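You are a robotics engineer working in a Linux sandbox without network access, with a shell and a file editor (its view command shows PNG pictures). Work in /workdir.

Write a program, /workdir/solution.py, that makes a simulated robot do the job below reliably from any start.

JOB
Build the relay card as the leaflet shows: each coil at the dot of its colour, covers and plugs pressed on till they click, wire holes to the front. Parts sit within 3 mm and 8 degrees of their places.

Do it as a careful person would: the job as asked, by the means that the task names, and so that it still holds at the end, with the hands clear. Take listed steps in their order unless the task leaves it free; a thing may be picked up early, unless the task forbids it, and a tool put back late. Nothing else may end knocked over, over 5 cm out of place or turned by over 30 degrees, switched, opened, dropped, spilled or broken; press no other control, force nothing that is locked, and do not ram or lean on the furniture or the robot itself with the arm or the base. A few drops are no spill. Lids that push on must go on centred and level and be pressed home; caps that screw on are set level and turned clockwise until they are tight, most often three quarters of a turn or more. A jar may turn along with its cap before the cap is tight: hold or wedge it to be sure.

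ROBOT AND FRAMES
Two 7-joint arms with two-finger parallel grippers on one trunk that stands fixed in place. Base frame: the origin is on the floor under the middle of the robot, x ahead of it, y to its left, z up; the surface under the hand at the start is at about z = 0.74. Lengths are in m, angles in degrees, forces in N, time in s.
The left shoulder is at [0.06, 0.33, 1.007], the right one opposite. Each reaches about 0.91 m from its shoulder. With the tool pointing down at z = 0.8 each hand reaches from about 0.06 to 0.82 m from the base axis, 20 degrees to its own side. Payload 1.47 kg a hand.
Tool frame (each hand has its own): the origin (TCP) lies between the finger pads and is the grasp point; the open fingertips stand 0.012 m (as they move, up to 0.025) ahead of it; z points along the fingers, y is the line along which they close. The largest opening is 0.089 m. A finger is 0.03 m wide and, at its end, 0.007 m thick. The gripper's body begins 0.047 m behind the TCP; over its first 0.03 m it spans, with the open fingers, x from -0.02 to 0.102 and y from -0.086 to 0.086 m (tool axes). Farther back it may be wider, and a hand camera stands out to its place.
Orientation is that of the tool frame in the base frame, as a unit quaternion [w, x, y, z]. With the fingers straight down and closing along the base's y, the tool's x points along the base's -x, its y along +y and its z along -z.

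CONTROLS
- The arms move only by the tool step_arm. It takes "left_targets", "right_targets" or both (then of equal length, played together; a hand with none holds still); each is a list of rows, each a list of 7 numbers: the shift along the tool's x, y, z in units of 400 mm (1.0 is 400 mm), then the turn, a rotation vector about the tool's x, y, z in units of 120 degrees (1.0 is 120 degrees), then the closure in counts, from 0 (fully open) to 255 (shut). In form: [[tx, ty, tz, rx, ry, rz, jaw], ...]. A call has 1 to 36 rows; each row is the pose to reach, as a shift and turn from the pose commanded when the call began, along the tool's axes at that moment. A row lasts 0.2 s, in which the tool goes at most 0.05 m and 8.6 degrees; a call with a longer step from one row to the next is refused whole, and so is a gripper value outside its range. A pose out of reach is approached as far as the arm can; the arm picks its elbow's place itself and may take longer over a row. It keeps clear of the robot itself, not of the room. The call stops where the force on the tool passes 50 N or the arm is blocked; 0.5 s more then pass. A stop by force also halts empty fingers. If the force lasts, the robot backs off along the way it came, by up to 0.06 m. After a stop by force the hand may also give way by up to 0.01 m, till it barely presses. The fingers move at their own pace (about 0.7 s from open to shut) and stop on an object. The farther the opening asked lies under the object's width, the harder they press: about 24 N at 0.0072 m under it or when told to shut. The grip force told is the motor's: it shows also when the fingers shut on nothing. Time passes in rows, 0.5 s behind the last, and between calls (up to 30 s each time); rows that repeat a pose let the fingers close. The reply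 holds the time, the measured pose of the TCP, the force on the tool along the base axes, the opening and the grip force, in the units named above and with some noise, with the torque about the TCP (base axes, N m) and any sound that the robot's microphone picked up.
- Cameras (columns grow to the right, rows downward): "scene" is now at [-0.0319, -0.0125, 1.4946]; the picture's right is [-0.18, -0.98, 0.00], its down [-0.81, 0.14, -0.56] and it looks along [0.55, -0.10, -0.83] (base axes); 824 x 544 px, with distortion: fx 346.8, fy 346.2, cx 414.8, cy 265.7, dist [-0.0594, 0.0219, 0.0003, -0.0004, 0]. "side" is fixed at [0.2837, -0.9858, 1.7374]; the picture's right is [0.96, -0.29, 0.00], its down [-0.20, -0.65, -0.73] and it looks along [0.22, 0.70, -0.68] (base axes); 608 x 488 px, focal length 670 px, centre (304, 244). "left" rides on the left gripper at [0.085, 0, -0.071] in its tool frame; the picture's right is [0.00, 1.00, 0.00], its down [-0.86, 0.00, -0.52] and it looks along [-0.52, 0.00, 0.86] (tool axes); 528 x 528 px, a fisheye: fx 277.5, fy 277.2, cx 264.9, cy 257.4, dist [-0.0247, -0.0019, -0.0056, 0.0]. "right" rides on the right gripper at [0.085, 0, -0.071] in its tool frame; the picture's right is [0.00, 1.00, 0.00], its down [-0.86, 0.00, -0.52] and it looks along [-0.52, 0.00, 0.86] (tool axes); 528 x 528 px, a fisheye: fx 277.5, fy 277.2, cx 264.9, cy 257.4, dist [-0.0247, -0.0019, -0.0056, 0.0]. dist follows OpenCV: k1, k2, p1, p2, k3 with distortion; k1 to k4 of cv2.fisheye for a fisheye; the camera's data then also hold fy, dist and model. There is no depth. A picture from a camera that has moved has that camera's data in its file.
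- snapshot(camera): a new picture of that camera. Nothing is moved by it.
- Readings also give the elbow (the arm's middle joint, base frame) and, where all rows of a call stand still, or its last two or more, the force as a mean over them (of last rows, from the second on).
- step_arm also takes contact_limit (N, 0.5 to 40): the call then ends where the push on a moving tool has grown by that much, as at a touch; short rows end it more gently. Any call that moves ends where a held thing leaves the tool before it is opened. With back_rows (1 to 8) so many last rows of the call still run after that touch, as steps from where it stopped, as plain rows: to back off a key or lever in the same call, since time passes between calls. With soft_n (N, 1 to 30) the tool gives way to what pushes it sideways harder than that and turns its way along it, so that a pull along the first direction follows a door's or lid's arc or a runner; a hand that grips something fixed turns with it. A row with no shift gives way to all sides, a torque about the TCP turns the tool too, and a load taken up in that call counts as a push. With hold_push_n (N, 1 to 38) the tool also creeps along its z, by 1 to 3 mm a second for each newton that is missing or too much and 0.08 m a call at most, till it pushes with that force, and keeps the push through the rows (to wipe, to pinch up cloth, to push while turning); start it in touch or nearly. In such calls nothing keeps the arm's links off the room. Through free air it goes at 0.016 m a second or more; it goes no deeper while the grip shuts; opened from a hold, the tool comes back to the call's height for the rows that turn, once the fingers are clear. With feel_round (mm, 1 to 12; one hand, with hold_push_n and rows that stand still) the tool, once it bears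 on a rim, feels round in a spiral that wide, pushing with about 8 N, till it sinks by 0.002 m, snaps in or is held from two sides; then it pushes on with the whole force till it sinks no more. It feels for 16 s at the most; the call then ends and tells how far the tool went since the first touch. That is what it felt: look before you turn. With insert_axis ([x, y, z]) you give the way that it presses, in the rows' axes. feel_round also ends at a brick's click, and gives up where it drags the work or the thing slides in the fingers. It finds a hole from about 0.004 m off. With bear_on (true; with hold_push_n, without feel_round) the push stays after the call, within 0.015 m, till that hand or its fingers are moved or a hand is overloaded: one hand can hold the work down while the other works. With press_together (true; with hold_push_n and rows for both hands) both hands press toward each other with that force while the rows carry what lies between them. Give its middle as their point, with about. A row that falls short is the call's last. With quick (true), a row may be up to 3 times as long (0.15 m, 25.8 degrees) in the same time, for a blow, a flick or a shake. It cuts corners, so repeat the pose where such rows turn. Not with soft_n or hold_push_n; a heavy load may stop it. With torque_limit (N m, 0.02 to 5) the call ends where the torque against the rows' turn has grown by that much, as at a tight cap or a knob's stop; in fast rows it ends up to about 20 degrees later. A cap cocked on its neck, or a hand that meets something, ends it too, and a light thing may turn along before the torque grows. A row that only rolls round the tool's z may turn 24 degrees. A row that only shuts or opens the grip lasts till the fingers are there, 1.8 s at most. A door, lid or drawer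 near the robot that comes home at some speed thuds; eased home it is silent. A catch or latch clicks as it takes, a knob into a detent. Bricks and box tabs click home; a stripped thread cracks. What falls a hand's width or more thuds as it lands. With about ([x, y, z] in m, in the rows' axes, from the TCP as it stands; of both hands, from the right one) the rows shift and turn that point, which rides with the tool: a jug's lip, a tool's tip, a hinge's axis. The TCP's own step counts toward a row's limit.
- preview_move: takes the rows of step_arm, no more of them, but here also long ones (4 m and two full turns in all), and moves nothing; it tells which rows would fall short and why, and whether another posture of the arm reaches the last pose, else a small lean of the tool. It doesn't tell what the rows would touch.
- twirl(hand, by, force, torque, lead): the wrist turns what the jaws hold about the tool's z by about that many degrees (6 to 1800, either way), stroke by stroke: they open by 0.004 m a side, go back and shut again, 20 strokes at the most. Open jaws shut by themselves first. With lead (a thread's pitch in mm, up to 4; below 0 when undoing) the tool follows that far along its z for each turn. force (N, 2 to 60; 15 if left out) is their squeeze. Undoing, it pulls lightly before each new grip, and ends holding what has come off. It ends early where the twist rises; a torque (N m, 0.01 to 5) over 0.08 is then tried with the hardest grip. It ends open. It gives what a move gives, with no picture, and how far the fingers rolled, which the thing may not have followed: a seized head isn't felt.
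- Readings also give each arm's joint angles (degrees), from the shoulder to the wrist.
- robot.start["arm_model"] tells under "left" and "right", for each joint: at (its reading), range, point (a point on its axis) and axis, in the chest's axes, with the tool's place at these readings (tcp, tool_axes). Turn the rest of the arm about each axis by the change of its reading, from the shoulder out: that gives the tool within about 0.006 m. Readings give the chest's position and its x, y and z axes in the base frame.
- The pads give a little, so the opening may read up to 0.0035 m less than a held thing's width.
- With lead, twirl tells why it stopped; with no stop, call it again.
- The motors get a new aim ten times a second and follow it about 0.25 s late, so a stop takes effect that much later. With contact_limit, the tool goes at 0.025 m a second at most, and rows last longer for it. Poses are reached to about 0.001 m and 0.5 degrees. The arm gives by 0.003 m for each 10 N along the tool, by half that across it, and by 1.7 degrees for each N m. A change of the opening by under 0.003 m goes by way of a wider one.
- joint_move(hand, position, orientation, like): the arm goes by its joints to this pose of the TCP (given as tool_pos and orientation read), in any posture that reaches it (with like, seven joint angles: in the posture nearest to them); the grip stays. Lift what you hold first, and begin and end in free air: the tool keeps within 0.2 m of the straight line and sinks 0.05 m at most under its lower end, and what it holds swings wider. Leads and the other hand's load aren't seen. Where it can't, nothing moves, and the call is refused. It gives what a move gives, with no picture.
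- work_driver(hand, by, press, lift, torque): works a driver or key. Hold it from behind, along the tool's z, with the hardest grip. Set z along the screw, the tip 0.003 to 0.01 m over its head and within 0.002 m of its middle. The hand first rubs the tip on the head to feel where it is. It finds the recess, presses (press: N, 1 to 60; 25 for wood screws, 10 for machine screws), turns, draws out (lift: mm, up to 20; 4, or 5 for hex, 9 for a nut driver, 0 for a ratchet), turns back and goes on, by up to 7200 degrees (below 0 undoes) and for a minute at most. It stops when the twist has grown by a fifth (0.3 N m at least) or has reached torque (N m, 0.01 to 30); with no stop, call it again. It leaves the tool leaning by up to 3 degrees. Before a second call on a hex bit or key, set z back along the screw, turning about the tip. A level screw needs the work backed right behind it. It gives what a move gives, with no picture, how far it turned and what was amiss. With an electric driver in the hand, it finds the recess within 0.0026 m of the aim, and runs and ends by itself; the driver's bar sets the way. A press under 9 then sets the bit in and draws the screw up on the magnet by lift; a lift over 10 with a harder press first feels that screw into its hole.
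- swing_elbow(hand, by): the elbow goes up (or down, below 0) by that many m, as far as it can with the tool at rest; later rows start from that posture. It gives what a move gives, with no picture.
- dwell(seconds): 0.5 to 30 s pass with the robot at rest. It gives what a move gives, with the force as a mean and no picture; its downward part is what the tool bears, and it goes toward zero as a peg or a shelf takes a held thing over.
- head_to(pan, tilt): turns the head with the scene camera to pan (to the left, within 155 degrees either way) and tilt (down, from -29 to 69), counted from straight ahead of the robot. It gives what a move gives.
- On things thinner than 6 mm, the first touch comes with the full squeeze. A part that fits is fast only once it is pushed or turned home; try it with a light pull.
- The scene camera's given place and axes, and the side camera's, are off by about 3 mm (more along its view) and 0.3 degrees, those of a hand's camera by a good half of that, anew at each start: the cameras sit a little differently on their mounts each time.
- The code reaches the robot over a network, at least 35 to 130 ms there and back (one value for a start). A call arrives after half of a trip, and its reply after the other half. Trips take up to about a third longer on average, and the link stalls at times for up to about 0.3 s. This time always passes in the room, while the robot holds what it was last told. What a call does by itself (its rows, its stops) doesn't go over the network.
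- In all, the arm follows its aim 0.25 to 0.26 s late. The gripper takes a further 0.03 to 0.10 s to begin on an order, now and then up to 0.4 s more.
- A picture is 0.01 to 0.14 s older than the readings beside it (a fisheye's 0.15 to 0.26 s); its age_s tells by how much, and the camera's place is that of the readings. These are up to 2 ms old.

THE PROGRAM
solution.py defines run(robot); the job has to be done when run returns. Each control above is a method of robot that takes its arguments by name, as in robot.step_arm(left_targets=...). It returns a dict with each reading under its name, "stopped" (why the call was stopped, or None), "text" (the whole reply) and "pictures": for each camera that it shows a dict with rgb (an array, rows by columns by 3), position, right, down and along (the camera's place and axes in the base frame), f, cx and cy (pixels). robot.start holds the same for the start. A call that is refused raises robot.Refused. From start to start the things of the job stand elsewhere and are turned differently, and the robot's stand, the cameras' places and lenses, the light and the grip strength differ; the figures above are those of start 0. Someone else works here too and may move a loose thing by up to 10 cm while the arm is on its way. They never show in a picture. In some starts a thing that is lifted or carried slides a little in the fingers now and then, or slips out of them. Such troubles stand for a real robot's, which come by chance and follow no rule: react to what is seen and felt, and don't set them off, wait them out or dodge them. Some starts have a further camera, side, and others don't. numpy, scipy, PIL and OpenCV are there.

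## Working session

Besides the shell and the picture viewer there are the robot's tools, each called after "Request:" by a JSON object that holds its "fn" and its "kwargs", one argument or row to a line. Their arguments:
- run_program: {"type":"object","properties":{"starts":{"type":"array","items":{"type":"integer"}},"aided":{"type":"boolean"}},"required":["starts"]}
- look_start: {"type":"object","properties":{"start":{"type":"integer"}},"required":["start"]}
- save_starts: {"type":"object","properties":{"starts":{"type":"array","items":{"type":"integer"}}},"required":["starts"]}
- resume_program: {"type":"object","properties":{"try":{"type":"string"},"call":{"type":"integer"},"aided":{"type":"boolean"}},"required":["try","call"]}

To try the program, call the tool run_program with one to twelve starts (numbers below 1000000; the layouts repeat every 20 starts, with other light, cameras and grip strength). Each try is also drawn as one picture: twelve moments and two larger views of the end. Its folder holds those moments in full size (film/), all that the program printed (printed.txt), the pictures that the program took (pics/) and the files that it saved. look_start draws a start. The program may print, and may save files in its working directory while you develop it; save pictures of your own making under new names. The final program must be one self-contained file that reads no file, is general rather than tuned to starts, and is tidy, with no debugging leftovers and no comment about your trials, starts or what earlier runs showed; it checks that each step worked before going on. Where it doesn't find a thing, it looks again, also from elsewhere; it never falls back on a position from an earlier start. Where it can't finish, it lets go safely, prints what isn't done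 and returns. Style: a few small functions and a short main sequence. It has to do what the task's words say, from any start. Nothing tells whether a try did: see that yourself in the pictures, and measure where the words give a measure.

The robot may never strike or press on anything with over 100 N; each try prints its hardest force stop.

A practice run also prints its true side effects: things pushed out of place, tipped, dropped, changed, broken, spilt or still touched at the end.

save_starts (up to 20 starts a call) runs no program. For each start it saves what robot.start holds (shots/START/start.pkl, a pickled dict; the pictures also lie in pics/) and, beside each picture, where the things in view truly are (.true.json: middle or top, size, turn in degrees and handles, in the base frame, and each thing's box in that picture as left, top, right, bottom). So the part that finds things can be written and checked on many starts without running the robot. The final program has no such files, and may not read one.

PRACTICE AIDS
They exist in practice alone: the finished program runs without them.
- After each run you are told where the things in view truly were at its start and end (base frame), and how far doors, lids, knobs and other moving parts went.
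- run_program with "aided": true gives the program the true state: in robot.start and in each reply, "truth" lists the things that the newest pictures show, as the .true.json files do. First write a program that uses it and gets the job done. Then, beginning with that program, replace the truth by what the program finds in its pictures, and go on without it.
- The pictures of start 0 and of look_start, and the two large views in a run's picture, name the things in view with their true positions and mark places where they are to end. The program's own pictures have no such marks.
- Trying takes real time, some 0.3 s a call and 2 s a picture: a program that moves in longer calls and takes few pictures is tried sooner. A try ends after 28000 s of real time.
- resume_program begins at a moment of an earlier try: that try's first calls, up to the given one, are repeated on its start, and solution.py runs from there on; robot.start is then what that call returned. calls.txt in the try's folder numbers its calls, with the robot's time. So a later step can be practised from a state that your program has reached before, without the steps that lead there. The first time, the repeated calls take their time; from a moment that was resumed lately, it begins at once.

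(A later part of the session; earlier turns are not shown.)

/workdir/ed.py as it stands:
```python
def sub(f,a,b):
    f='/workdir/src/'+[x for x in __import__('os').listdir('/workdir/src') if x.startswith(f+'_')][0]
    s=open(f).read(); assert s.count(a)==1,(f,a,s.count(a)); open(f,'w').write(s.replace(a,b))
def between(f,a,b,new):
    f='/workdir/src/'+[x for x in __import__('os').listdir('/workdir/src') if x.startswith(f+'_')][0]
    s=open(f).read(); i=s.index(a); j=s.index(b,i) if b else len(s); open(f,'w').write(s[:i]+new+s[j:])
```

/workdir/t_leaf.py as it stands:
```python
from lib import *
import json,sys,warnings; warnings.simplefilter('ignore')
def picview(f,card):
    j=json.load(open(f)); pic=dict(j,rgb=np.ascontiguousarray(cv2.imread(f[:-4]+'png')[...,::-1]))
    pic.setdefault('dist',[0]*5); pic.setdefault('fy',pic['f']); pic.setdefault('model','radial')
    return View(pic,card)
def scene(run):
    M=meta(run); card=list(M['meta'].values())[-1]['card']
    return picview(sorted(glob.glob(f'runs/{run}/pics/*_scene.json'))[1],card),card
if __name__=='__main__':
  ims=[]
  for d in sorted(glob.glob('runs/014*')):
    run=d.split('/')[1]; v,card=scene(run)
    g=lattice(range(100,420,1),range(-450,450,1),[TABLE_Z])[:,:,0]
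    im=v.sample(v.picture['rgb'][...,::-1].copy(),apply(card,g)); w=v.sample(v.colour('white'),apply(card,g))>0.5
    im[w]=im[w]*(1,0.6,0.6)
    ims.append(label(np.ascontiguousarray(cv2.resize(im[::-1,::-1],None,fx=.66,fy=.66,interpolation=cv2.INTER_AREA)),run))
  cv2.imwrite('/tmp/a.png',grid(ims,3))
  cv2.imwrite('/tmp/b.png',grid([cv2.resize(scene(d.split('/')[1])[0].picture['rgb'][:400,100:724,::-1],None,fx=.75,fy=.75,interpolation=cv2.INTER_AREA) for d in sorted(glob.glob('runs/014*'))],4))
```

```bash
cd /workdir && ls; ls runs 2>/dev/null | tail -40; cat lib.py t_coil.py t_lie2.py t_room.py lg.sh sm.sh stress.py; nproc; ps aux --sort=-%cpu | head -5
```

```text
__pycache__
build.sh
cal3.pkl
cal4.pkl
col.py
col2.py
e1.py
e2.py
e3.py
e4.py
e5.py
e6.py
e7.py
ed.py
exlib.py
iktest.py
lg.sh
lib.py
lst.py
lst.txt
meas.py
meas2.py
meas3.py
mem.log
mem0.txt
mem1.txt
o.png
o1.txt
o2.txt
pics
runs
shots
sm.sh
solution.py
src
src_v1
src_v2
src_v3
src_v4
src_v5
start0
stress.py
t1.py
t_arm.py
t_cal.py
t_cal2.py
t_coil.py
t_col.py
t_cov.py
t_cov2.py
t_cov3.py
t_false.py
t_gap.py
t_held.py
t_held2.py
t_jm.py
t_leaf.py
t_leaf2.py
t_leaf3.py
t_lie.py
t_lie2.py
t_maps.py
t_mem.py
t_parts.py
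t_plan.py
t_plug.py
t_plug2.py
t_pur.py
t_reach.py
t_reach2.py
t_room.py
t_see.py
t_see2.py
t_see3.py
t_spots.py
t_spots2.py
t_stage.py
t_there.py
t_there2.py
t_under.py
t_upd.py
truth.py
v
vw.py
010_start59
011_start61
011_start63
011_start64
011_start65
011_start69
011_start72
012_start82
012_start86
012_start90
012_start91
012_start93
012_start94
012_start96
012_start97
013_start61
014_start100
014_start102
014_start106
014_start108
014_start110
014_start111
014_start113
014_start114
014_start116
014_start117
014_start118
014_start119
015_start121
015_start123
015_start125
015_start126
015_start127
015_start129
015_start131
015_start132
015_start133
015_start135
015_start136
015_start138
import glob,pickle,time
for f in sorted(glob.glob('/workdir/src/[a-y]_*.py')): exec(compile(open(f).read(),f,'exec'))
np.set_printoptions(suppress=True,precision=2,linewidth=200)
def load(f): return pickle.load(open(f,'rb'))
def oldview(f,card=None,c=np.zeros(9)):
    d=load(f); T=np.eye(4); T[:3,:3]=d['R']; T[:3,3]=d['p']*1000
    v=View(d['pic'],card,c,T if d['pic']['model']=='fisheye' else None,d['w']*1000); v.truth=d['truth']; v.h=d['h']; return v
def draw(v,shape,T,half=45,size=300,c=None):
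    c=v.project(apply(T,shape.middle)) if c is None else c; z=size/2/half
    M=np.array([[z,0,-(c[0]-half)*z],[0,z,-(c[1]-half)*z]],float)
    im=cv2.warpAffine(np.ascontiguousarray(v.picture['rgb'][...,::-1]),M,(size,size),flags=cv2.INTER_CUBIC)
    ok=shape.visible(shape.edges,apply(inv(T),v.pose[:3,3]))
    for u in v.project(apply(T,shape.edges[ok])):
        val=v.valid[int(np.clip(u[1],0,v.valid.shape[0]-1)),int(np.clip(u[0],0,v.valid.shape[1]-1))]; u=(u-c+half)*z
        cv2.circle(im,(int(u[0]*8),int(u[1]*8)),7,(0,0,255) if val else (255,128,0),-1,cv2.LINE_AA,3)
    return np.ascontiguousarray(im[::-1,::-1])
def label(im,t): cv2.putText(im,t,(2,12),0,0.42,(0,0,0),3); cv2.putText(im,t,(2,12),0,0.42,(0,255,255),1); return im
def grid(ims,n):
    ims=list(ims)
    while len(ims)%n: ims.append(np.zeros_like(ims[0]))
    return np.vstack([np.hstack(ims[i:i+n]) for i in range(0,len(ims),n)])
def compare(p,truth):
    lo=np.min([q.low for q in p.kind.prisms],0); hi=np.max([q.high for q in p.kind.prisms],0); c=apply(p.pose,(lo+hi)/2)
    T=[t for t in truth if t['name'].endswith(p.kind.name)]
    if not T: return None
    t=min(T,key=lambda t:norm(np.array(t['centre'])*1000-c)); e=c-np.array(t['centre'])*1000
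    if norm(e)>10: return None
    yaw=np.degrees(np.arctan2(-p.pose[1,1],-p.pose[0,1])); m=180 if p.kind.two_way else 360
    return t,e,(yaw-t['yaw']+m/2)%m-m/2,np.degrees(np.arccos(np.clip(p.pose[2,2],-1,1)))-t['tilt']
KIND={k.name:k for k in KINDS}
@functools.cache
def meta(run): return load(f'runs/{run}/meta.pkl')
def view(run,n):
    m=meta(run)['meta'][n]; import json
    for f in sorted(glob.glob(f'runs/{run}/pics/*_{m["h"]}.json'),key=lambda f:abs(int(f.split('/')[-1].split('_')[0])-n-1)):
        if np.allclose(json.load(open(f))['position'],m['pic']['position'],atol=1e-6): break
    pic=dict(m['pic'],rgb=np.ascontiguousarray(cv2.imread(f[:-4]+'png')[...,::-1]))
    v=View(pic,m['card'],m['correction'],m['tool'],m['opening']); v.m=m; v.tool=m['tool']; v.card=m['card']; v.n=n; return v
def eul(T): return np.r_[T[:3,3],Rotation.from_matrix(T[:3,:3]).as_euler('ZYX',degrees=True)].round(1)
def maps(v,P,names,half=60,size=260):
    c=v.project(P); z=size/2/half; M=np.array([[z,0,-(c[0]-half)*z],[0,z,-(c[1]-half)*z]],float)
    w=lambda a,f=cv2.INTER_LINEAR: np.ascontiguousarray(cv2.warpAffine(np.ascontiguousarray(a),M,(size,size),flags=f)[::-1,::-1])
    return [w(v.picture['rgb'][...,::-1]),w(np.uint8(255*np.dstack([v.colour(n)+0.25*(1-v.valid) for n in names]))),w(np.uint8(255*np.dstack([v.distances.min(0)==0]*3)),0)]
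from t_cov import *
cv2.setNumThreads(1)
CASES=[('015_start123','white coil',(510,150,764),256,340),('015_start132','purple coil',(422,-26,764),152,230),('015_start138','white coil',(470,81,767),192,275),('015_start136','purple coil',None,164,245)]
def setup(run,name,P,a,b):
    M=meta(run); k=KIND[name]; ns=[n for n in M['meta'] if a<n<b]
    t=[t for n in ns for t in M['meta'][n]['truth'] if t['name']==name and 30<t['tilt']<150][-1]; P=np.array(t['centre'])*1000
    V=[view(run,n) for n in ns]; V=[v for v in V if v.sample(v.valid,P[None,None])[0,0]>0.9 and norm(v.pose[:3,3]-P)<260]
    return k,t,P,V
if __name__=='__main__':
  rows=[]; out={}
  for c in CASES:
    k,t,P,V=setup(*c); card=V[0].card
    seeds=(pose(P)@YAWS[:,None]@pose(turn=[(t['tilt'],0,0),(0,t['tilt'],0)])@pose(-k.middle)).reshape(-1,4,4)
    T=climb(k,seeds,V,[1,1,1,6,6,8])[0]; T=refine(k,T,V); out[c[0]]=T
    print(c[0],t['tilt'],apply(T,k.middle)-P,eul(inv(card)@T),'all %.2f'%agreement(k,T,V)[0],'allow %.2f'%allowance(Part(k,T),V))
    V.sort(key=lambda v:norm(v.pose[:3,3]-P)); 
    for v in V[:9]:
        sh,f,vo=[x[0] for x in v.evidence(k,T,0.6)]
        print('   ',v.n,'d%.0f'%norm(v.pose[:3,3]-P),'a %.2f'%agreement(k,T,[v])[0],'found/shown %.2f'%(f/sh),'edge %.2f'%((f-0.4*sh)/k.length),'col %.2f'%(vo/k.area))
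    rows+=[label(maps(v,P,['white','purple','orange'],40,200)[0],str(v.n)) for v in V[:9]]+[maps(v,P,['white','purple','orange'],40,200)[1] for v in V[:9]]
  cv2.imwrite('/tmp/a.png',grid(rows,9)); pickle.dump(out,open('/tmp/coilT.pkl','wb'))
"""re-run recorded updates whose area holds a toppled part; only guesses near it"""
from t_cov import *
import lib; cv2.setNumThreads(1)
for run in sys.argv[1:]:
    M=meta(run); last={}; cnt={}
    for e in M['events']:
        if e[0]!='update': continue
        ms=[M['meta'][n] for n in e[1]]; card=ms[0]['card']; seated=[Part(KIND[k],T) for k,T in ms[-1]['seated']]
        tr=list({(t['name'],tuple(np.round(t['centre'],2))):t for m in ms for t in m['truth'] or []}.values()); V=None
        for t in tr:
            P=np.array(t['centre'])*1000; q=apply(inv(card),P); k=[k for k in KINDS if t['name'].endswith(k.name)][0]
            if t['tilt']<50 or (k.two_way and t['tilt']>172) or not all(lo+12<u<hi-12 for u,(lo,hi) in zip(q,e[2])): continue
            key=(k.name,tuple((P/15).round()),round(t['tilt'],-1)); cnt[key]=cnt.get(key,0)+1
            if cnt[key]>(8 if k is not PLUG and k is not COVER else 3): continue
            V=V or [view(run,n) for n in e[1]]
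            area=[(u-30,u+30) for u in q[:2]]
            G=[g for c in CUES+[ARMATURE_UNDERSIDE] if c.kind is k for g in guesses_by(c,V,card,area) if norm((g.middle-P)[:2])<22]; ng=len(G)
            if key in last: G.append(last[key])
            F=[p for p in find_parts(V,card,G,seated,k) if norm(p.middle-P)<20]; s='MISS'
            if F:
                r=compare(F[0],[t]); last[key]=F[0]
                s='%.2f '%F[0].score+('WRONG' if not r else 'e%.1f tilt%d'%(norm(r[1]),min(abs(r[3]),abs(180-2*t['tilt']-r[3]) if k.two_way else 999)))
            else: last.pop(key,None)
            print(run,e[1][0],len(V),k.name,q.round(),t['tilt'],'g',ng,s,flush=True)
from t_cov import *
def state(run,kind,n=None):
    M=meta(run); l=int(run.split('start')[1])%20; RUNS[l]=run; b=bench(l)
    e=[e for e in M['events'] if e[0]=='update' and any(p[0]==kind for p in e[3]) and len(e[1]) in (2,4,6) and (n is None or e[1][-1]<=n)][-1]
    m=M['meta'][e[1][-1]]; b.seated=[Part(KIND[k],T) for k,T in m['seated']]
    new=[Part(KIND[k],T,s) for k,T,s in e[3]]; b.loose=new+[p for p in (Part(KIND[k],T) for k,T in m['loose']) if all(p.distance(q)>15 for q in new)]
    return b,min((p for p in new if p.kind.name==kind),key=lambda p:abs(b.place(p)[0])),[view(run,n) for n in e[1]]
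if __name__=='__main__':
  ims=[]
  for run,kind in (('015_start126','armature'),('015_start135','plug')):
    b,p,V=state(run,kind); print(eul(inv(b.card)@p.pose),p.score,compare(p,V[0].m['truth'])[1:])
    ims+=[draw(v,p.kind,p.pose,70,400) for v in V[:4]]
  cv2.imwrite('/tmp/a.png',grid(ims,4))
#!/bin/bash
sed -E -e 's/STOP stopped in row [0-9]+ \([a-z]+ hand\): the force on the tool changed.*as the tool got/TOUCH/; s/STOP stopped in row [0-9]+ \([a-z]+ hand\)/STOP/; s/; the commanded pose is now the measured one//; s/F \[ *-?0\.[0-9]? +-?0\.[0-9]? +-?0\.[0-9]? *\]//; s/-0\.0([ |)])/0\1/g; s/ 0\.0([ |)])/ 0\1/g; s/ +/ /g' runs/$1/log.txt
#!/bin/bash
for r in "$@"; do echo -n "$r"; ./lg.sh $r | grep -E "^> sink|'feel'|^== |heard: snap|set_down|^PRINT Set" | sed -E 's/^== ([0-9]+) fill (.)[a-z]* ?(c?)[a-z]*\(.*/ |\2\3@\1/; s/> sink over//; s/.*feel.: ([0-9]).*touch: \[([^]]*)\](.*)/ F\1[\2]\3/; s/0\.00([0-9])([0-9])/\1.\2/g; s/.*TOUCH heard: snap/ */; s/ heard: snap/*/; s/> set_down.*/ DOWN/; s/PRINT Setback: (.{0,60}).*/ !!\1/; s/, /,/g' | tr -d '\n'; echo; tail -1 runs/$r/log.txt | cut -c1-60; done

# ================= practice only: opens the fingers on the way, to test the recovery
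_S = dict(rng=None, n=0)
class _Cap(Exception): pass
def insert(bench, kind, grasp, held, seat, f=insert):
    if _S['rng'] is None:
        r = _S['rng'] = np.random.default_rng(int(abs(bench.robot.start['left_tool_pos'][0]) * 1e4) + int(bench.card[0, 3] * 100)); _S['when'] = {r.integers(0, 4), r.integers(4, 8), r.integers(8, 12), r.integers(12, 16)}
    r, arm = _S['rng'], bench.arm
    if len(bench.seated) in _S['when']:
        _S['when'].remove(len(bench.seated))
        for _ in range(30):
            a = r.uniform(0.2, 1.0); p = (1 - a) * (arm.tool @ held)[:3, 3] + a * seat[:3, 3]
            T = pose(turn=(0, 0, r.uniform(0, 360))) @ pose(turn=(0, r.choice([0, 10, 20, 40]), 0)) @ DOWN @ held
            T[:3, 3] = 0; T[:3, 3] = p[0], p[1], CARD_HEIGHT + 58 - apply(T, kind.edges)[:, 2].min()
            if bench.can_reach(arm, T @ inv(held)):
                bench.travel(T @ inv(held), load=apply(held, kind.points)); arm.move(arm.aim, 60)
                raise Setback('STRESS drop ' + kind.name)
    return f(bench, kind, grasp, held, seat)
def fill(bench, seat, f=fill):
    if _D['n'] > 1150: raise _Cap('cap')
    return f(bench, seat)
2
USER       PID %CPU %MEM    VSZ   RSS TTY      STAT START   TIME COMMAND
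root     28905  0.6  0.0      0     0 ?        I    Dec22   4:46 [kdamond.0]
root         1  0.5  0.3  66540 14252 ?        S<Ll Dec22   5:05 /process_api --firecracker-init --addr 0.0.0.0:2024 --max-ws-buffer-size 32768 --block-local-connections --log-vsock-port 5002 --control-vsock-port 5001 --listen-vsock-port 2024 --tcp-readiness-only --auth-required
root        53  0.1  0.0      0     0 ?        S    Dec22   1:45 [kswapd0]
```

```bash
cd /workdir && cat t_cov.py; grep -h -o "heard: .*" runs/01[0145]_*/log.txt | sort | uniq -c; for r in runs/01[0145]_*; do r=${r#runs/}; ./lg.sh $r | grep -n "pop" | sed "s/^/$r /" | cut -c1-260; done
```

```text
import os; os.environ['OMP_NUM_THREADS']=os.environ['OPENBLAS_NUM_THREADS']='1'
from t_leaf import *
import sys,warnings; warnings.simplefilter('ignore')
class Fake:
    class Refused(Exception): pass
    def __init__(s,n): s.start=load(f'shots/{n}/start.pkl')
RUNS={int(d.split('start')[1].split('/')[0])%20:d.split('/')[1] for d in sorted(glob.glob('runs/01[012]_*/meta.pkl'))}
def bench(l):
    M=meta(RUNS[l]); b=Bench(Fake(l)); v,card=scene(RUNS[l]); b.leaflet=find_leaflet(v,find_card(View(v.picture),CARD_HEIGHT)); b.set_card(card)
    b.use=lambda arm: None; b.look_from=lambda tools: tools; b.arm=b.arms[0]
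    return b
if __name__=='__main__':
  for l in range(20):
    b=bench(l); out=[]
    for y in range(-350,400,50):
        xs=[x for x in range(90,400,2) if gaps(b.tall,apply(b.card,(x,y,0))).min()<0]; out.append(xs[0] if xs else 0)
    print(l,b.card[:2,3].round(),' '.join('%3d'%x for x in out))
      3 heard: pop
    224 heard: snap
      7 heard: snap stops so far: 1, the hardest at 55 N
      1 heard: snap, pop
      1 heard: thud
014_start118 545: 392 686s r s (19.2 -29.8 49.7|0.1 0 -0.1) w45.8 g0 heard: pop
015_start127 1343: 1026 2251s r s (-23.0 -90.5 34.1|-178.1 -17.0 -1.5) F [-0.2 -0.9 7.9] w18.0 g28 {'hold': 18, 'feel': 3} STOP: it sank and bears again, or is held from two sides the right tool went since the first touch: [0.0015, -0.0009, -0.0058] heard: sna
015_start127 1384: 1056 2341s l j (-39.0 -90.1 89.3|0.1 -0.1 0) w18.5 g28 J[53, 25, -1, 106, 0, 50, -128] d1 heard: pop
015_start127 1471: 1121 2582s l j (-40.0 -90.8 87.6|-0.2 -0.3 0) w18.0 g28 J[54, 25, -2, 106, 0, 49, -128] d1 heard: pop
```

```bash
cd /workdir && ./lg.sh 015_start127 | sed -n '1335,1392p' | cut -c1-290; echo; ./lg.sh 014_start118 | sed -n '538,556p' | cut -c1-290
```

```text
 1020 2227s r s (-70.9 -54.1 49.3|-19.9 34.4 -0.5) w18.0 g28 {'cont': 12} 
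> pick -> (6.3 0 -35.6|180.0 -14.5 0) cpu0.4
 1021 2228s r s (-71.9 -54.5 90.1|-19.9 34.3 -0.4) w18.0 g28 
 1022 2232s r j (-109.9 -180.8 147.8|-159.9 0 0.2) w18.0 g28 J[25, -29, 1, 156, 0, 54, 6] d1 
 1023 2234s r j (-25.1 -91.1 90.1|179.9 -14.2 0) w18.0 g28 J[25, 10, 4, 126, 7, 58, 24] d3 
 1024 2237s r s (-24.0 -89.9 60.9|179.9 -14.2 0) w18.0 g28 
 1025 2239s r s (-24.7 -89.8 40.2|179.8 -14.2 0.2) w18.0 g28 {'cont': 4} TOUCH
> sink over 6.3
 1026 2251s r s (-23.0 -90.5 34.1|-178.1 -17.0 -1.5) F [-0.2 -0.9 7.9] w18.0 g28 {'hold': 18, 'feel': 3} STOP: it sank and bears again, or is held from two sides the right tool went since the first touch: [0.0015, -0.0009, -0.0058] heard: snap, pop
 1027 2252s r s (-23.0 -90.5 34.1|-178.0 -17.1 -1.5) w18.0 g28 {'cont': 4} TOUCH
> sink over 0.2
 1028 2270s r s (-22.4 -90.1 34.0|-177.8 -17.5 -1.7) F [-0.9 -0.7 7.8] w18.0 g28 {'hold': 18, 'feel': 6} the right tool went since the first touch: [0.0005, 0.0005, -0.0001]
 1029 2270s r s (-22.4 -90.5 34.1|-177.9 -17.4 -1.6) F [-1.1 1.4 0.7] w18.0 g28 {'cont': 4} TOUCH
> sink over 0.2
 1030 2283s r s (-22.3 -90.0 34.0|-176.6 -17.5 -0.8) F [-0.6 0.2 8.4] w18.0 g28 {'hold': 18, 'feel': 3} STOP: it sank and bears again, or is held from two sides the right tool went since the first touch: [0.0, 0.0006, -0.0001]
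> insert -> missed cpu0.1
 1031 2284s r s (-21.9 -89.8 46.0|-176.6 -17.5 -0.9) F [ 1. 1.2 -2.6] w18.0 g28 {'cont': 12} 
 1032 2285s r s (-21.6 -90.4 84.0|-176.7 -17.6 -0.7) F [-0.2 0.8 -2.6] w18.0 g28 
 1033 2287s r j (-122.0 6.1 83.3|179.5 -13.7 0.4) F [-2.4 -6.5 -1.1] w18.4 g27 J[44, 7, 3, 131, 12, 53, 39] d2 
 1034 2288s r s (-120.5 13.4 46.4|-179.1 -13.5 -0.7) F [ 0.8 0.3 -2.1] w18.4 g28 
 1035 2289s r s (-120.1 13.4 46.4|-179.2 -13.6 -0.6) w18.4 g28 {'cont': 4} TOUCH
> sink over 20.3
> set_down -> None cpu0.0
 1036 2290s r s (-120.2 14.7 46.4|-179.2 -13.6 -0.6) w23.9 g0 
 1037 2291s r s (-112.7 14.2 70.2|-179.2 -13.4 -0.6) w23.9 g0 
 1038 2293s r s (-113.3 13.8 92.0|-179.2 -13.6 -0.6) w23.9 g0 
> plan_move -> [plug(-134.6 10.0 -2.9|0 -1.5 0)1.00 left G[2.0 (5.0 0 35.9|0.0 0 0) w17.7 o30] (-39.5 -90.0 1.0|0 0 0.0) True] cpu0.0
 1039 2297s r j (-88.2 -460.4 248.1|-89.9 -0.1 0.1) w23.9 g0 J[-25, -30, -2, 139, -1, 70, -116] d2 
 1040 2298s r s (-88.1 -460.4 248.1|-89.9 -0.2 0.1) w0.0 g21 
 1041 2301s l j (-100.4 52.6 80.9|135.2 0.1 0.1) w0.0 g23 J[37, 1, 10, 140, 0, 39, 2] d10 
 1042 2303s l s (-100.0 53.0 81.1|135.2 0.1 0.1) w0.0 g23 
 1043 snap left
 1044 2304s l j (-177.4 -25.6 80.5|135.2 0.1 0.1) F [0.2 1. 0.6] w0.0 g22 J[58, 4, 4, 137, 0, 39, 17] d4 
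 1045 2306s l s (-177.2 -25.4 80.6|135.2 0.1 0.1) w0.0 g23 
 1046 snap left
> update [v1043 v1046] [plug(-133.8 13.8 11.8|-2.6 0 0)1.07 cover(-75.3 9.0 7.6|173.1 0 0.0)0.86] n 17 cpu18.5
> plan_move -> [plug(-133.8 13.8 11.8|-2.6 0 0)1.07 left G[0.0 (0 0 35.9|0.0 0 0) w17.7 o30] (-39.5 -90.0 1.0|0 0 0.0) True] cpu0.0
 1047 2328s l j (-133.5 13.6 95.0|-2.7 0.2 -0.2) w0.0 g22 J[48, 1, 6, 138, 0, 41, -130] d6 
 1048 2330s l s (-133.6 13.7 94.8|-2.7 0.2 -0.2) w30.0 g0 
 1049 snap left
> shows [v1049] plug (-133.9 13.8 11.6|-1.8 0 0) 1.11 0.44 True
 1050 2332s l s (-134.3 13.5 72.7|-1.7 0 -0.1) w30.0 g0 {'cont': 4} 
 1051 2335s l s (-133.8 14.7 48.4|-1.7 0 -0.1) w30.0 g0 {'cont': 4} 
 1052 snap left
> shows [v1052] plug (-133.9 13.8 11.7|-1.2 0 0) 1.08 0.43 True
 1053 2337s l s (-133.7 14.4 48.7|-1.7 0 -0.1) w18.5 g27 
 1054 2338s l s (-133.4 14.3 67.3|-1.8 -0.1 -0.1) F [ 0.3 1.5 -2. ] w18.5 g28 {'cont': 12} 
> pick -> (-0.2 0 -37.0|0.0 0 0.0) cpu0.4
 1055 2339s l s (-133.6 14.4 88.9|-2.0 0 -0.1) F [ 0.3 0.7 -3. ] w18.5 g28 
 1056 2341s l j (-39.0 -90.1 89.3|0.1 -0.1 0) w18.5 g28 J[53, 25, -1, 106, 0, 50, -128] d1 heard: pop
 1057 2342s l s (-39.8 -89.5 64.7|0.1 -0.1 0) w18.5 g28 
 1058 2345s l s (-39.9 -89.3 33.6|0.1 -0.1 0) w18.5 g28 {'cont': 4} 
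> sink over -4.4
 1059 2362s l s (-36.4 -89.5 33.1|-0.9 0.1 0.2) F [-1. 0.5 7.9] w18.1 g28 {'hold': 18, 'feel': 3} the left tool went since the first touch: [0.003, -0.0001, -0.0002]
 1060 2363s l s (-35.6 -90.0 33.1|-0.1 0.1 0.1) F [-3.2 1.2 7.2] w18.1 g28 {'cont': 4} 
> sink over -4.9
 1061 2380s l s (-42.3 -88.9 33.2|0.2 -0.5 -0.9) F [-0.2 -0.1 7.9] w18.1 g28 {'hold': 18, 'feel': 6} the left tool went since the first touch: [-0.007, 0.0012, 0.0]
 1062 2380s l s (-42.2 -88.2 33.2|0.1 -0.3 -0.8) F [ 0.4 -3.9 7.4] w18.1 g28 {'cont': 4} 

 387 673s r s (35.1 -181.1 62.4|89.9 0 0.0) F [ 1.2 0.8 -0.2] w34.8 g20 {'cont': 12} 
> pick -> (0.1 0 -45.3|0.0 -0.1 0) cpu0.4
 388 674s r s (34.0 -181.2 101.7|89.9 0.1 0.1) w34.8 g21 
 389 680s r j (18.9 -29.5 102.3|-0.2 0 -0.1) w34.8 g21 J[43, 23, 1, 107, 0, 51, -136] d1 
 390 681s r s (18.5 -30.5 94.3|-0.2 0 -0.1) w34.8 g20 
 391 684s r s (19.2 -29.8 49.6|-0.3 0 -0.1) w34.8 g21 {'cont': 4} TOUCH heard: snap
> sink over 0.3
 392 686s r s (19.2 -29.8 49.7|0.1 0 -0.1) w45.8 g0 heard: pop
 393 687s r s (19.3 -29.8 49.8|0.1 0 -0.1) w34.9 g21 heard: snap
 394 689s r s (19.3 -29.8 49.8|0.1 0 -0.1) w45.7 g0 
> insert -> home cpu0.1
 395 690s r s (19.3 -29.8 49.8|0.1 0 -0.1) w45.7 g0 
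 396 690s r s (18.4 -29.5 75.1|0.3 0 -0.1) w45.7 g0 
 397 692s r s (18.9 -30.5 96.8|0.1 0 -0.1) w45.7 g0 
 398 snap right
> shows [v398] armature (15.4 -90.3 26.7|-1.2 0 0) 1.07 0.52 True
> fill -> None cpu5.6
== 398 fill cover(19.0 -90.0 4.0|0 0 0.0)1.00
> plan_move -> [cover(-29.1 -261.2 -3.4|-0.2 0 0)1.06 right G[0.0 (0 0 45.0|0.0 0 0) w34.5 o46] (19.0 -90.0 4.0|0 0 0.0) True] cpu0.0
```

```bash
cd /workdir && ./sm.sh $(cd runs; ls -d 014_* 011_*) | sed -E 's/^([^ ]+).*\|a@[0-9]+[^|]*\|c@/\1 |c@/' | cut -c1-520
```

```text
011_start61 |c@299 * -0.1 |c@323 * -0.1 |c@351 * -0.3 |c@373 * -0.1 |p@395 6.5 F3[-0.6,-0.001,-5.5]* |p@418 4.6 F3[-0.9,-0.001,-5.8]* |p@441 4.8 F3[0.1,-1.6,-5.8]* |p@464 3.9 DOWN 4.4 DOWN 3.7 F3[-0.3,1.1,-0.006]*
real 1584.5427587032318 cpu 280.904222675
011_start63 |c@367 * -0.1 |c@391 * -0.9 |c@413 * -0.4 |c@435 * -0.0 |p@457 4.8 F3[-2.1,-1.5,-5.8]* |p@480 4.9 F3[-0.7,-1.7,-5.8]* |p@503 5.4 F3[-1.5,-0.2,-5.8]* |p@526 4.9 F3[-0.4,-1.6,-0.006]*
real 1595.9852800369263 cpu 261.592193779
011_start64 |c@337 * 0.1 |c@367 * -0.4 |c@395 !!the cover is no longer where it was. |c@444 * 0.1 |c@466 * 0.3 |p@488 5.4 F3[-0.5,-1.2,-3.7] * -0.5 |p@512 5.2 F3[-0.5,-1.9,-5.8]* |p@535 !!stopped (right hand): the held thing left the tool. |p@580 5.9 F3[-1.8,-1.6,-0.006]* |p@603 3.1 DOWN 5.8 F3[-4.1,0.2,-7.5]*
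real 1939.0081853866577 cpu 345.177244758
011_start65 |c@406 * 0.0 |c@436 * -0.4 |c@464 * -0.3 |c@486 * -0.3 |p@508 !!the plug is no longer where it was. |p@593 4.4 F3[-0.5,1.1,-5.2]* |p@618 !!stopped (right hand): the held thing left the tool. |p@663 6.8 F3[1.8,-5.7,0.0] 6.9 F6[-0.7,0.003,0.1] 3.7 DOWN !!stopped (left hand): the held thing left the tool. |p@747 3.7 DOWN 5.3 F3[0.4,0.001,-6.3]* |p@804 4.5 DOWN 5.1 DOWN 5.2 F3[-2.3,1.4,-0.006]* |p@887 4.1 DOWN 4.3 DOWN 6.6 F3[-2.3,1.1,-7.6]*
real 2765.2127158641815 cpu 519.377005522
011_start69 |c@466 * -0.3 |c@496 * -0.0 |c@524 * 0.9 |c@546 * 0.7 |p@568 5.5 F3[0.0,-3.5,-5.7]* |p@591 5.4 F3[-1.1,-1.5,-3.1] * -0.1 |p@615 5.7 F3[-0.6,-1.5,-0.006]* |p@638 3.2 DOWN 4.8 DOWN 6.4 F3[-0.3,-0.8,-5.5]*
real 2154.1541652679443 cpu 421.526358375
011_start72 |c@328 * -1.0 |c@364 * 0.3 |c@392 !!the cover is no longer where it was. |c@417 * -0.2 |c@439 3.7 F3[-3.1,-0.3,-3.6]* |p@462 5.1 F3[-0.4,-1.8,-5.7]* |p@485 4.7 F3[-2.7,0.5,-4.7]* |p@508 5.4 F3[-0.3,-1.2,-5.9]* |p@531 4.9 F3[-0.2,-0.8,-5.9]*
real 1614.2138783931732 cpu 254.483524786
014_start100 |c@278 * 0.3 |c@301 * 0.3 |c@324 * -0.1 |c@353 * -0.4 |p@376 4.7 F3[-1.3,-1.9,-0.006]* |p@400 6.7 F3[-2.7,-0.9,-7.6]* |p@424 5.5 F3[-0.5,-1.4,-6.4]* |p@448 5.1 F3[-0.2,-0.7,-3.7] * 0.5
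real 1752 cpu 235 rss 243
014_start102 |c@295 * 0.1 |c@318 * 0.3 |c@341 * -0.0 |c@364 * -0.2 |p@387 5.4 F3[-2.4,-2.3,-5.8]* |p@411 4.6 F3[-1.1,-2.6,-5.8]* |p@435 5.9 F3[-0.6,-1.3,-6.1]* |p@459 5.1 F3[-2.1,-1.1,-5.8]*
real 1856 cpu 256 rss 245
014_start106 |c@314 * -0.5 |c@351 * -0.2 |c@380 * 0.0 |c@403 * -0.9 |p@426 4.7 F3[0.4,0.0,-5.6]* |p@450 5.4 F3[-2.1,-1.4,-5.1]* |p@474 4.4 F3[-0.3,0.4,-5.6]* |p@498 4.6 F3[-0.3,0.4,-3.4] * -0.7
real 1830 cpu 240 rss 246
014_start108 |c@285 * 2.4 |c@310 * 0.3 |c@339 * -0.2 |c@362 * -0.2 |p@385 4.9 F3[-0.3,-1.7,-5.8]* |p@409 4.1 F3[-0.7,-1.9,-4.4]* |p@433 6.2 F3[-0.3,-0.001,-6.5]* |p@457 4.5 DOWN 3.8 DOWN 4.6 F3[-0.2,0.8,-5.7]*
real 1958 cpu 301 rss 247
014_start110 |c@303 !!the cover is no longer where it was. |c@328 * -0.2 |c@357 * -0.1 |c@380 3.8 F3[0.1,-0.1,-0.8]* |c@404 * -0.5 |p@427 4.8 F3[-1.1,-2.5,-5.4]* |p@451 4.5 F3[-1.7,-0.3,-5.3]* |p@475 4.8 F3[-1.2,-0.8,-5.4]* |p@499 5.7 F3[-1.8,-1.4,-5.8]*
real 1957 cpu 275 rss 244
014_start111 |c@376 * 5.8 |c@417 * -0.3 |c@452 * 0.2 |c@475 * -0.1 |p@498 4.4 F3[-1.9,-1.6,-5.7]* |p@522 5.9 F3[-0.7,-1.6,-0.006]* |p@546 4.5 F3[-1.3,-1.3,-5.7]* |p@570 5.9 F3[-2.1,-1.5,-5.9]*
real 2107 cpu 303 rss 248
014_start113 |wc@82 -0.1 |pc@105 17.7 F3[-1.1,-0.3,-0.1] |pc@135 -0.4 |wc@158 0.0 |a@181 0.2 |a@204 8.0 F3[-1.3,0.1,0.0] |a@235 -0.0 |a@259 !!the armature is no longer where it was. |a@309 !!there is no room to grip the armature. |a@328 !!there is no room to grip the armature. |a@342 !!there is no room to grip the armature. |a@356 !!there is no room to grip the armature. |a@376 !!there is no room to grip the armature. |a@390 !!there is no room to grip the armature. |a@405 !!there is no room to grip the armature.
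real 1684 cpu 268 rss 248
014_start114 |c@303 * 0.2 |c@340 * 0.1 |c@369 * -0.2 |c@392 * 0.1 |p@415 4.6 F3[-0.4,0.4,-5.5]* |p@439 4.2 F3[-0.4,0.3,-0.005]* |p@463 4.8 F3[-0.002,0.4,-5.1]* |p@487 3.9 F3[-1.4,-1.5,-0.005]*
real 1869 cpu 234 rss 245
014_start116 |c@313 * 0.3 |c@338 * 0.1 |c@361 * -0.0 |c@384 * -0.2 |p@407 5.6 F3[-0.7,-1.5,-0.006]* |p@431 4.8 F3[-1.6,-1.6,-5.3]* |p@455 4.1 F3[0.0,0.8,-4.8]* |p@479 5.0 F3[-0.3,0.2,-3.3] * -0.7
real 1779 cpu 216 rss 245
014_start117 |c@306 !!the cover is no longer where it was. |c@357 * 0.4 |c@380 * 0.4 |c@403 * 0.4 |c@426 * -0.5 |p@449 4.6 F3[-0.5,-0.8,-5.4]* |p@473 5.2 F3[-0.5,-2.2,-6.1]* |p@497 4.4 F3[-0.001,-1.5,-5.9]* |p@521 5.6 F3[-1.5,-0.7,-5.8]*
real 1977 cpu 275 rss 250
014_start118 |c@325 * 0.4 |c@350 * 0.5 |c@373 * 0.3 393 687s r s (19.3 -29.8 49.8|0.1 0 -0.1) w34.9 g21* |c@398 * 0.5 |p@421 5.4 F3[-0.5,-1.7,-0.006]* |p@445 6.1 F3[-0.001,-2.1,-6.1]* |p@469 5.8 F3[-0.3,-1.1,-0.006]* |p@493 5.8 F3[-0.001,-2.7,-6.2]*
real 1881 cpu 249 rss 244
014_start119 |c@301 * -0.1 |c@324 3.2 F3[-2.4,0.3,-0.004]* |c@354 * 0.0 |c@377 * 0.3 |p@400 7.4 F3[-2.5,-1.1,-7.5]* |p@424 5.8 F3[-0.8,-2.1,-6.2]* |p@448 6.7 F3[-0.6,-0.002,-6.3]* |p@472 4.4 F3[-1.3,-0.002,-5.5]*
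real 1855 cpu 238 rss 245
```

```bash
cd /workdir && cp -r src src_v6 && time python t_coil.py; grep -h -i "mean" runs/014_start100/calls.txt | head -3; head -5 runs/014_start100/calls.txt | cut -c1-300; grep -l "mean" e*.py exlib.py; grep -h "mean" runs/00[1-9]*/printed.txt | head -5 | cut -c1-400
```

```text
015_start123 90 [0.08 0.46 0.63] [  20.2  129.8   12.1  160.5   89.  -110. ] all 0.42 allow 1.04
    263 d160 a 0.57 found/shown 0.82 edge 0.35 col 0.15
    260 d163 a 0.58 found/shown 0.82 edge 0.35 col 0.15
    257 d166 a 0.43 found/shown 0.66 edge 0.27 col 0.11
    266 d166 a 0.10 found/shown 0.68 edge 0.20 col -0.11
    269 d169 a 0.27 found/shown 0.67 edge 0.19 col 0.04
    298 d187 a 0.54 found/shown 0.72 edge 0.21 col 0.27
    284 d194 a 0.49 found/shown 0.70 edge 0.23 col 0.20
    281 d203 a 0.49 found/shown 0.73 edge 0.35 col 0.07
    325 d205 a 0.16 found/shown 0.57 edge 0.20 col -0.07
015_start132 90 [-0.55 -0.81  0.09] [-27.6  94.7  12.   90.8  87.6 100.2] all 0.40 allow 1.03
    214 d181 a 0.14 found/shown 0.58 edge 0.15 col -0.02
    217 d184 a 0.42 found/shown 0.66 edge 0.31 col 0.06
    158 d185 a 0.35 found/shown 0.61 edge 0.24 col 0.06
    155 d187 a 0.28 found/shown 0.58 edge 0.22 col 0.03
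    170 d191 a 0.38 found/shown 0.56 edge 0.16 col 0.18
    211 d200 a 0.37 found/shown 0.59 edge 0.24 col 0.09
    187 d204 a 0.53 found/shown 0.70 edge 0.31 col 0.16
    223 d205 a 0.43 found/shown 0.62 edge 0.27 col 0.11
    167 d215 a 0.51 found/shown 0.60 edge 0.18 col 0.27
015_start138 103 [-1.47 -0.14  0.84] [ 26.2  -7.9  17.5 158.4  -3.  103.5] all 0.37 allow 1.06
    204 d149 a 0.54 found/shown 0.75 edge 0.29 col 0.19
    257 d151 a 0.63 found/shown 0.82 edge 0.30 col 0.26
    269 d151 a 0.57 found/shown 0.77 edge 0.26 col 0.24
    195 d152 a 0.63 found/shown 0.81 edge 0.29 col 0.27
    263 d161 a 0.35 found/shown 0.65 edge 0.23 col 0.08
    266 d161 a 0.30 found/shown 0.72 edge 0.28 col -0.02
    201 d162 a 0.59 found/shown 0.84 edge 0.31 col 0.20
    198 d172 a 0.24 found/shown 0.76 edge 0.34 col -0.13
    207 d182 a 0.32 found/shown 0.78 edge 0.31 col -0.03
015_start136 90 [0.73 0.35 0.59] [-13.8  48.2  13.5 -76.3  36.9  90.3] all 0.61 allow 1.08
    173 d158 a 0.58 found/shown 0.76 edge 0.25 col 0.25
    176 d183 a 0.68 found/shown 0.79 edge 0.37 col 0.23
    167 d190 a 0.67 found/shown 0.77 edge 0.36 col 0.23
    229 d190 a 0.65 found/shown 0.75 edge 0.34 col 0.24
    241 d193 a 0.64 found/shown 0.73 edge 0.31 col 0.25
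    205 d196 a 0.58 found/shown 0.79 edge 0.33 col 0.18
    232 d198 a 0.64 found/shown 0.76 edge 0.36 col 0.20
    170 d199 a 0.56 found/shown 0.69 edge 0.26 col 0.23
    188 d205 a 0.64 found/shown 0.76 edge 0.32 col 0.24
1 2.1 s joint_move
2 3.8 s step_arm
3 6.4 s joint_move
4 8.3 s step_arm
5 9.4 s head_to
e1.py
e2.py
e7.py
real	0m28.332s
user	0m27.296s
sys	0m0.752s
```

```bash
cd /workdir && grep -n "mean" e1.py e2.py e7.py | cut -c1-260; grep -rh -i "mean" runs/*/printed.txt runs/*/log.txt 2>/dev/null | head -5 | cut -c1-400; ls runs | head -30; grep -rh "keys\|contact_force" runs/00[1-3]*/printed.txt | head -5 | cut -c1-600
```

```text
e1.py:54:        return cv2.blur(every * np.minimum(15 * twice_seen, 1) + main.mean(0) / 4, window)
e2.py:21:        return cv2.blur(every * np.minimum(15 * twice_seen, 1) + main.mean(0) / 4, window)
e7.py:19:        toppled = [search(place, YAWS[:, None] @ TOPPLED, 10, anchor) for anchor in (kind.middle, kind.edges.mean(0))]
002_start8
003_start2
004_start0
004_start1
004_start14
004_start6
004_start7
004_start9
005_start0
005_start11
005_start15
006_start0
007_start0
007_start1
007_start8
008_start18
008_start8
009_start23
009_start24
009_start27
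009_start29
009_start32
009_start33
009_start36
009_start38
009_start39
010_start40
010_start47
010_start48
010_start55
left_contact_force: [0.3, -0.8, 0.4]
right_contact_force: [0.0, -0.4, -1.3]
dict_keys(['stopped', 'text', 'clock', 'left_tool_pos', 'left_orientation', 'left_contact_force', 'left_ft_torque', 'left_gripper_width', 'left_gripper_force', 'left_joint angles', 'left_elbow', 'right_tool_pos', 'right_orientation', 'right_contact_force', 'right_ft_torque', 'right_gripper_width', 'right_gripper_force', 'right_joint angles', 'right_elbow', "left joints allow a turn about the tool's z of", 'chest position', 'chest axes', 'head pan, tilt', 'truth', 'pictures'])
taken dict_keys(['stopped', 'text', 'taken', 'truth', 'pictures'])
```

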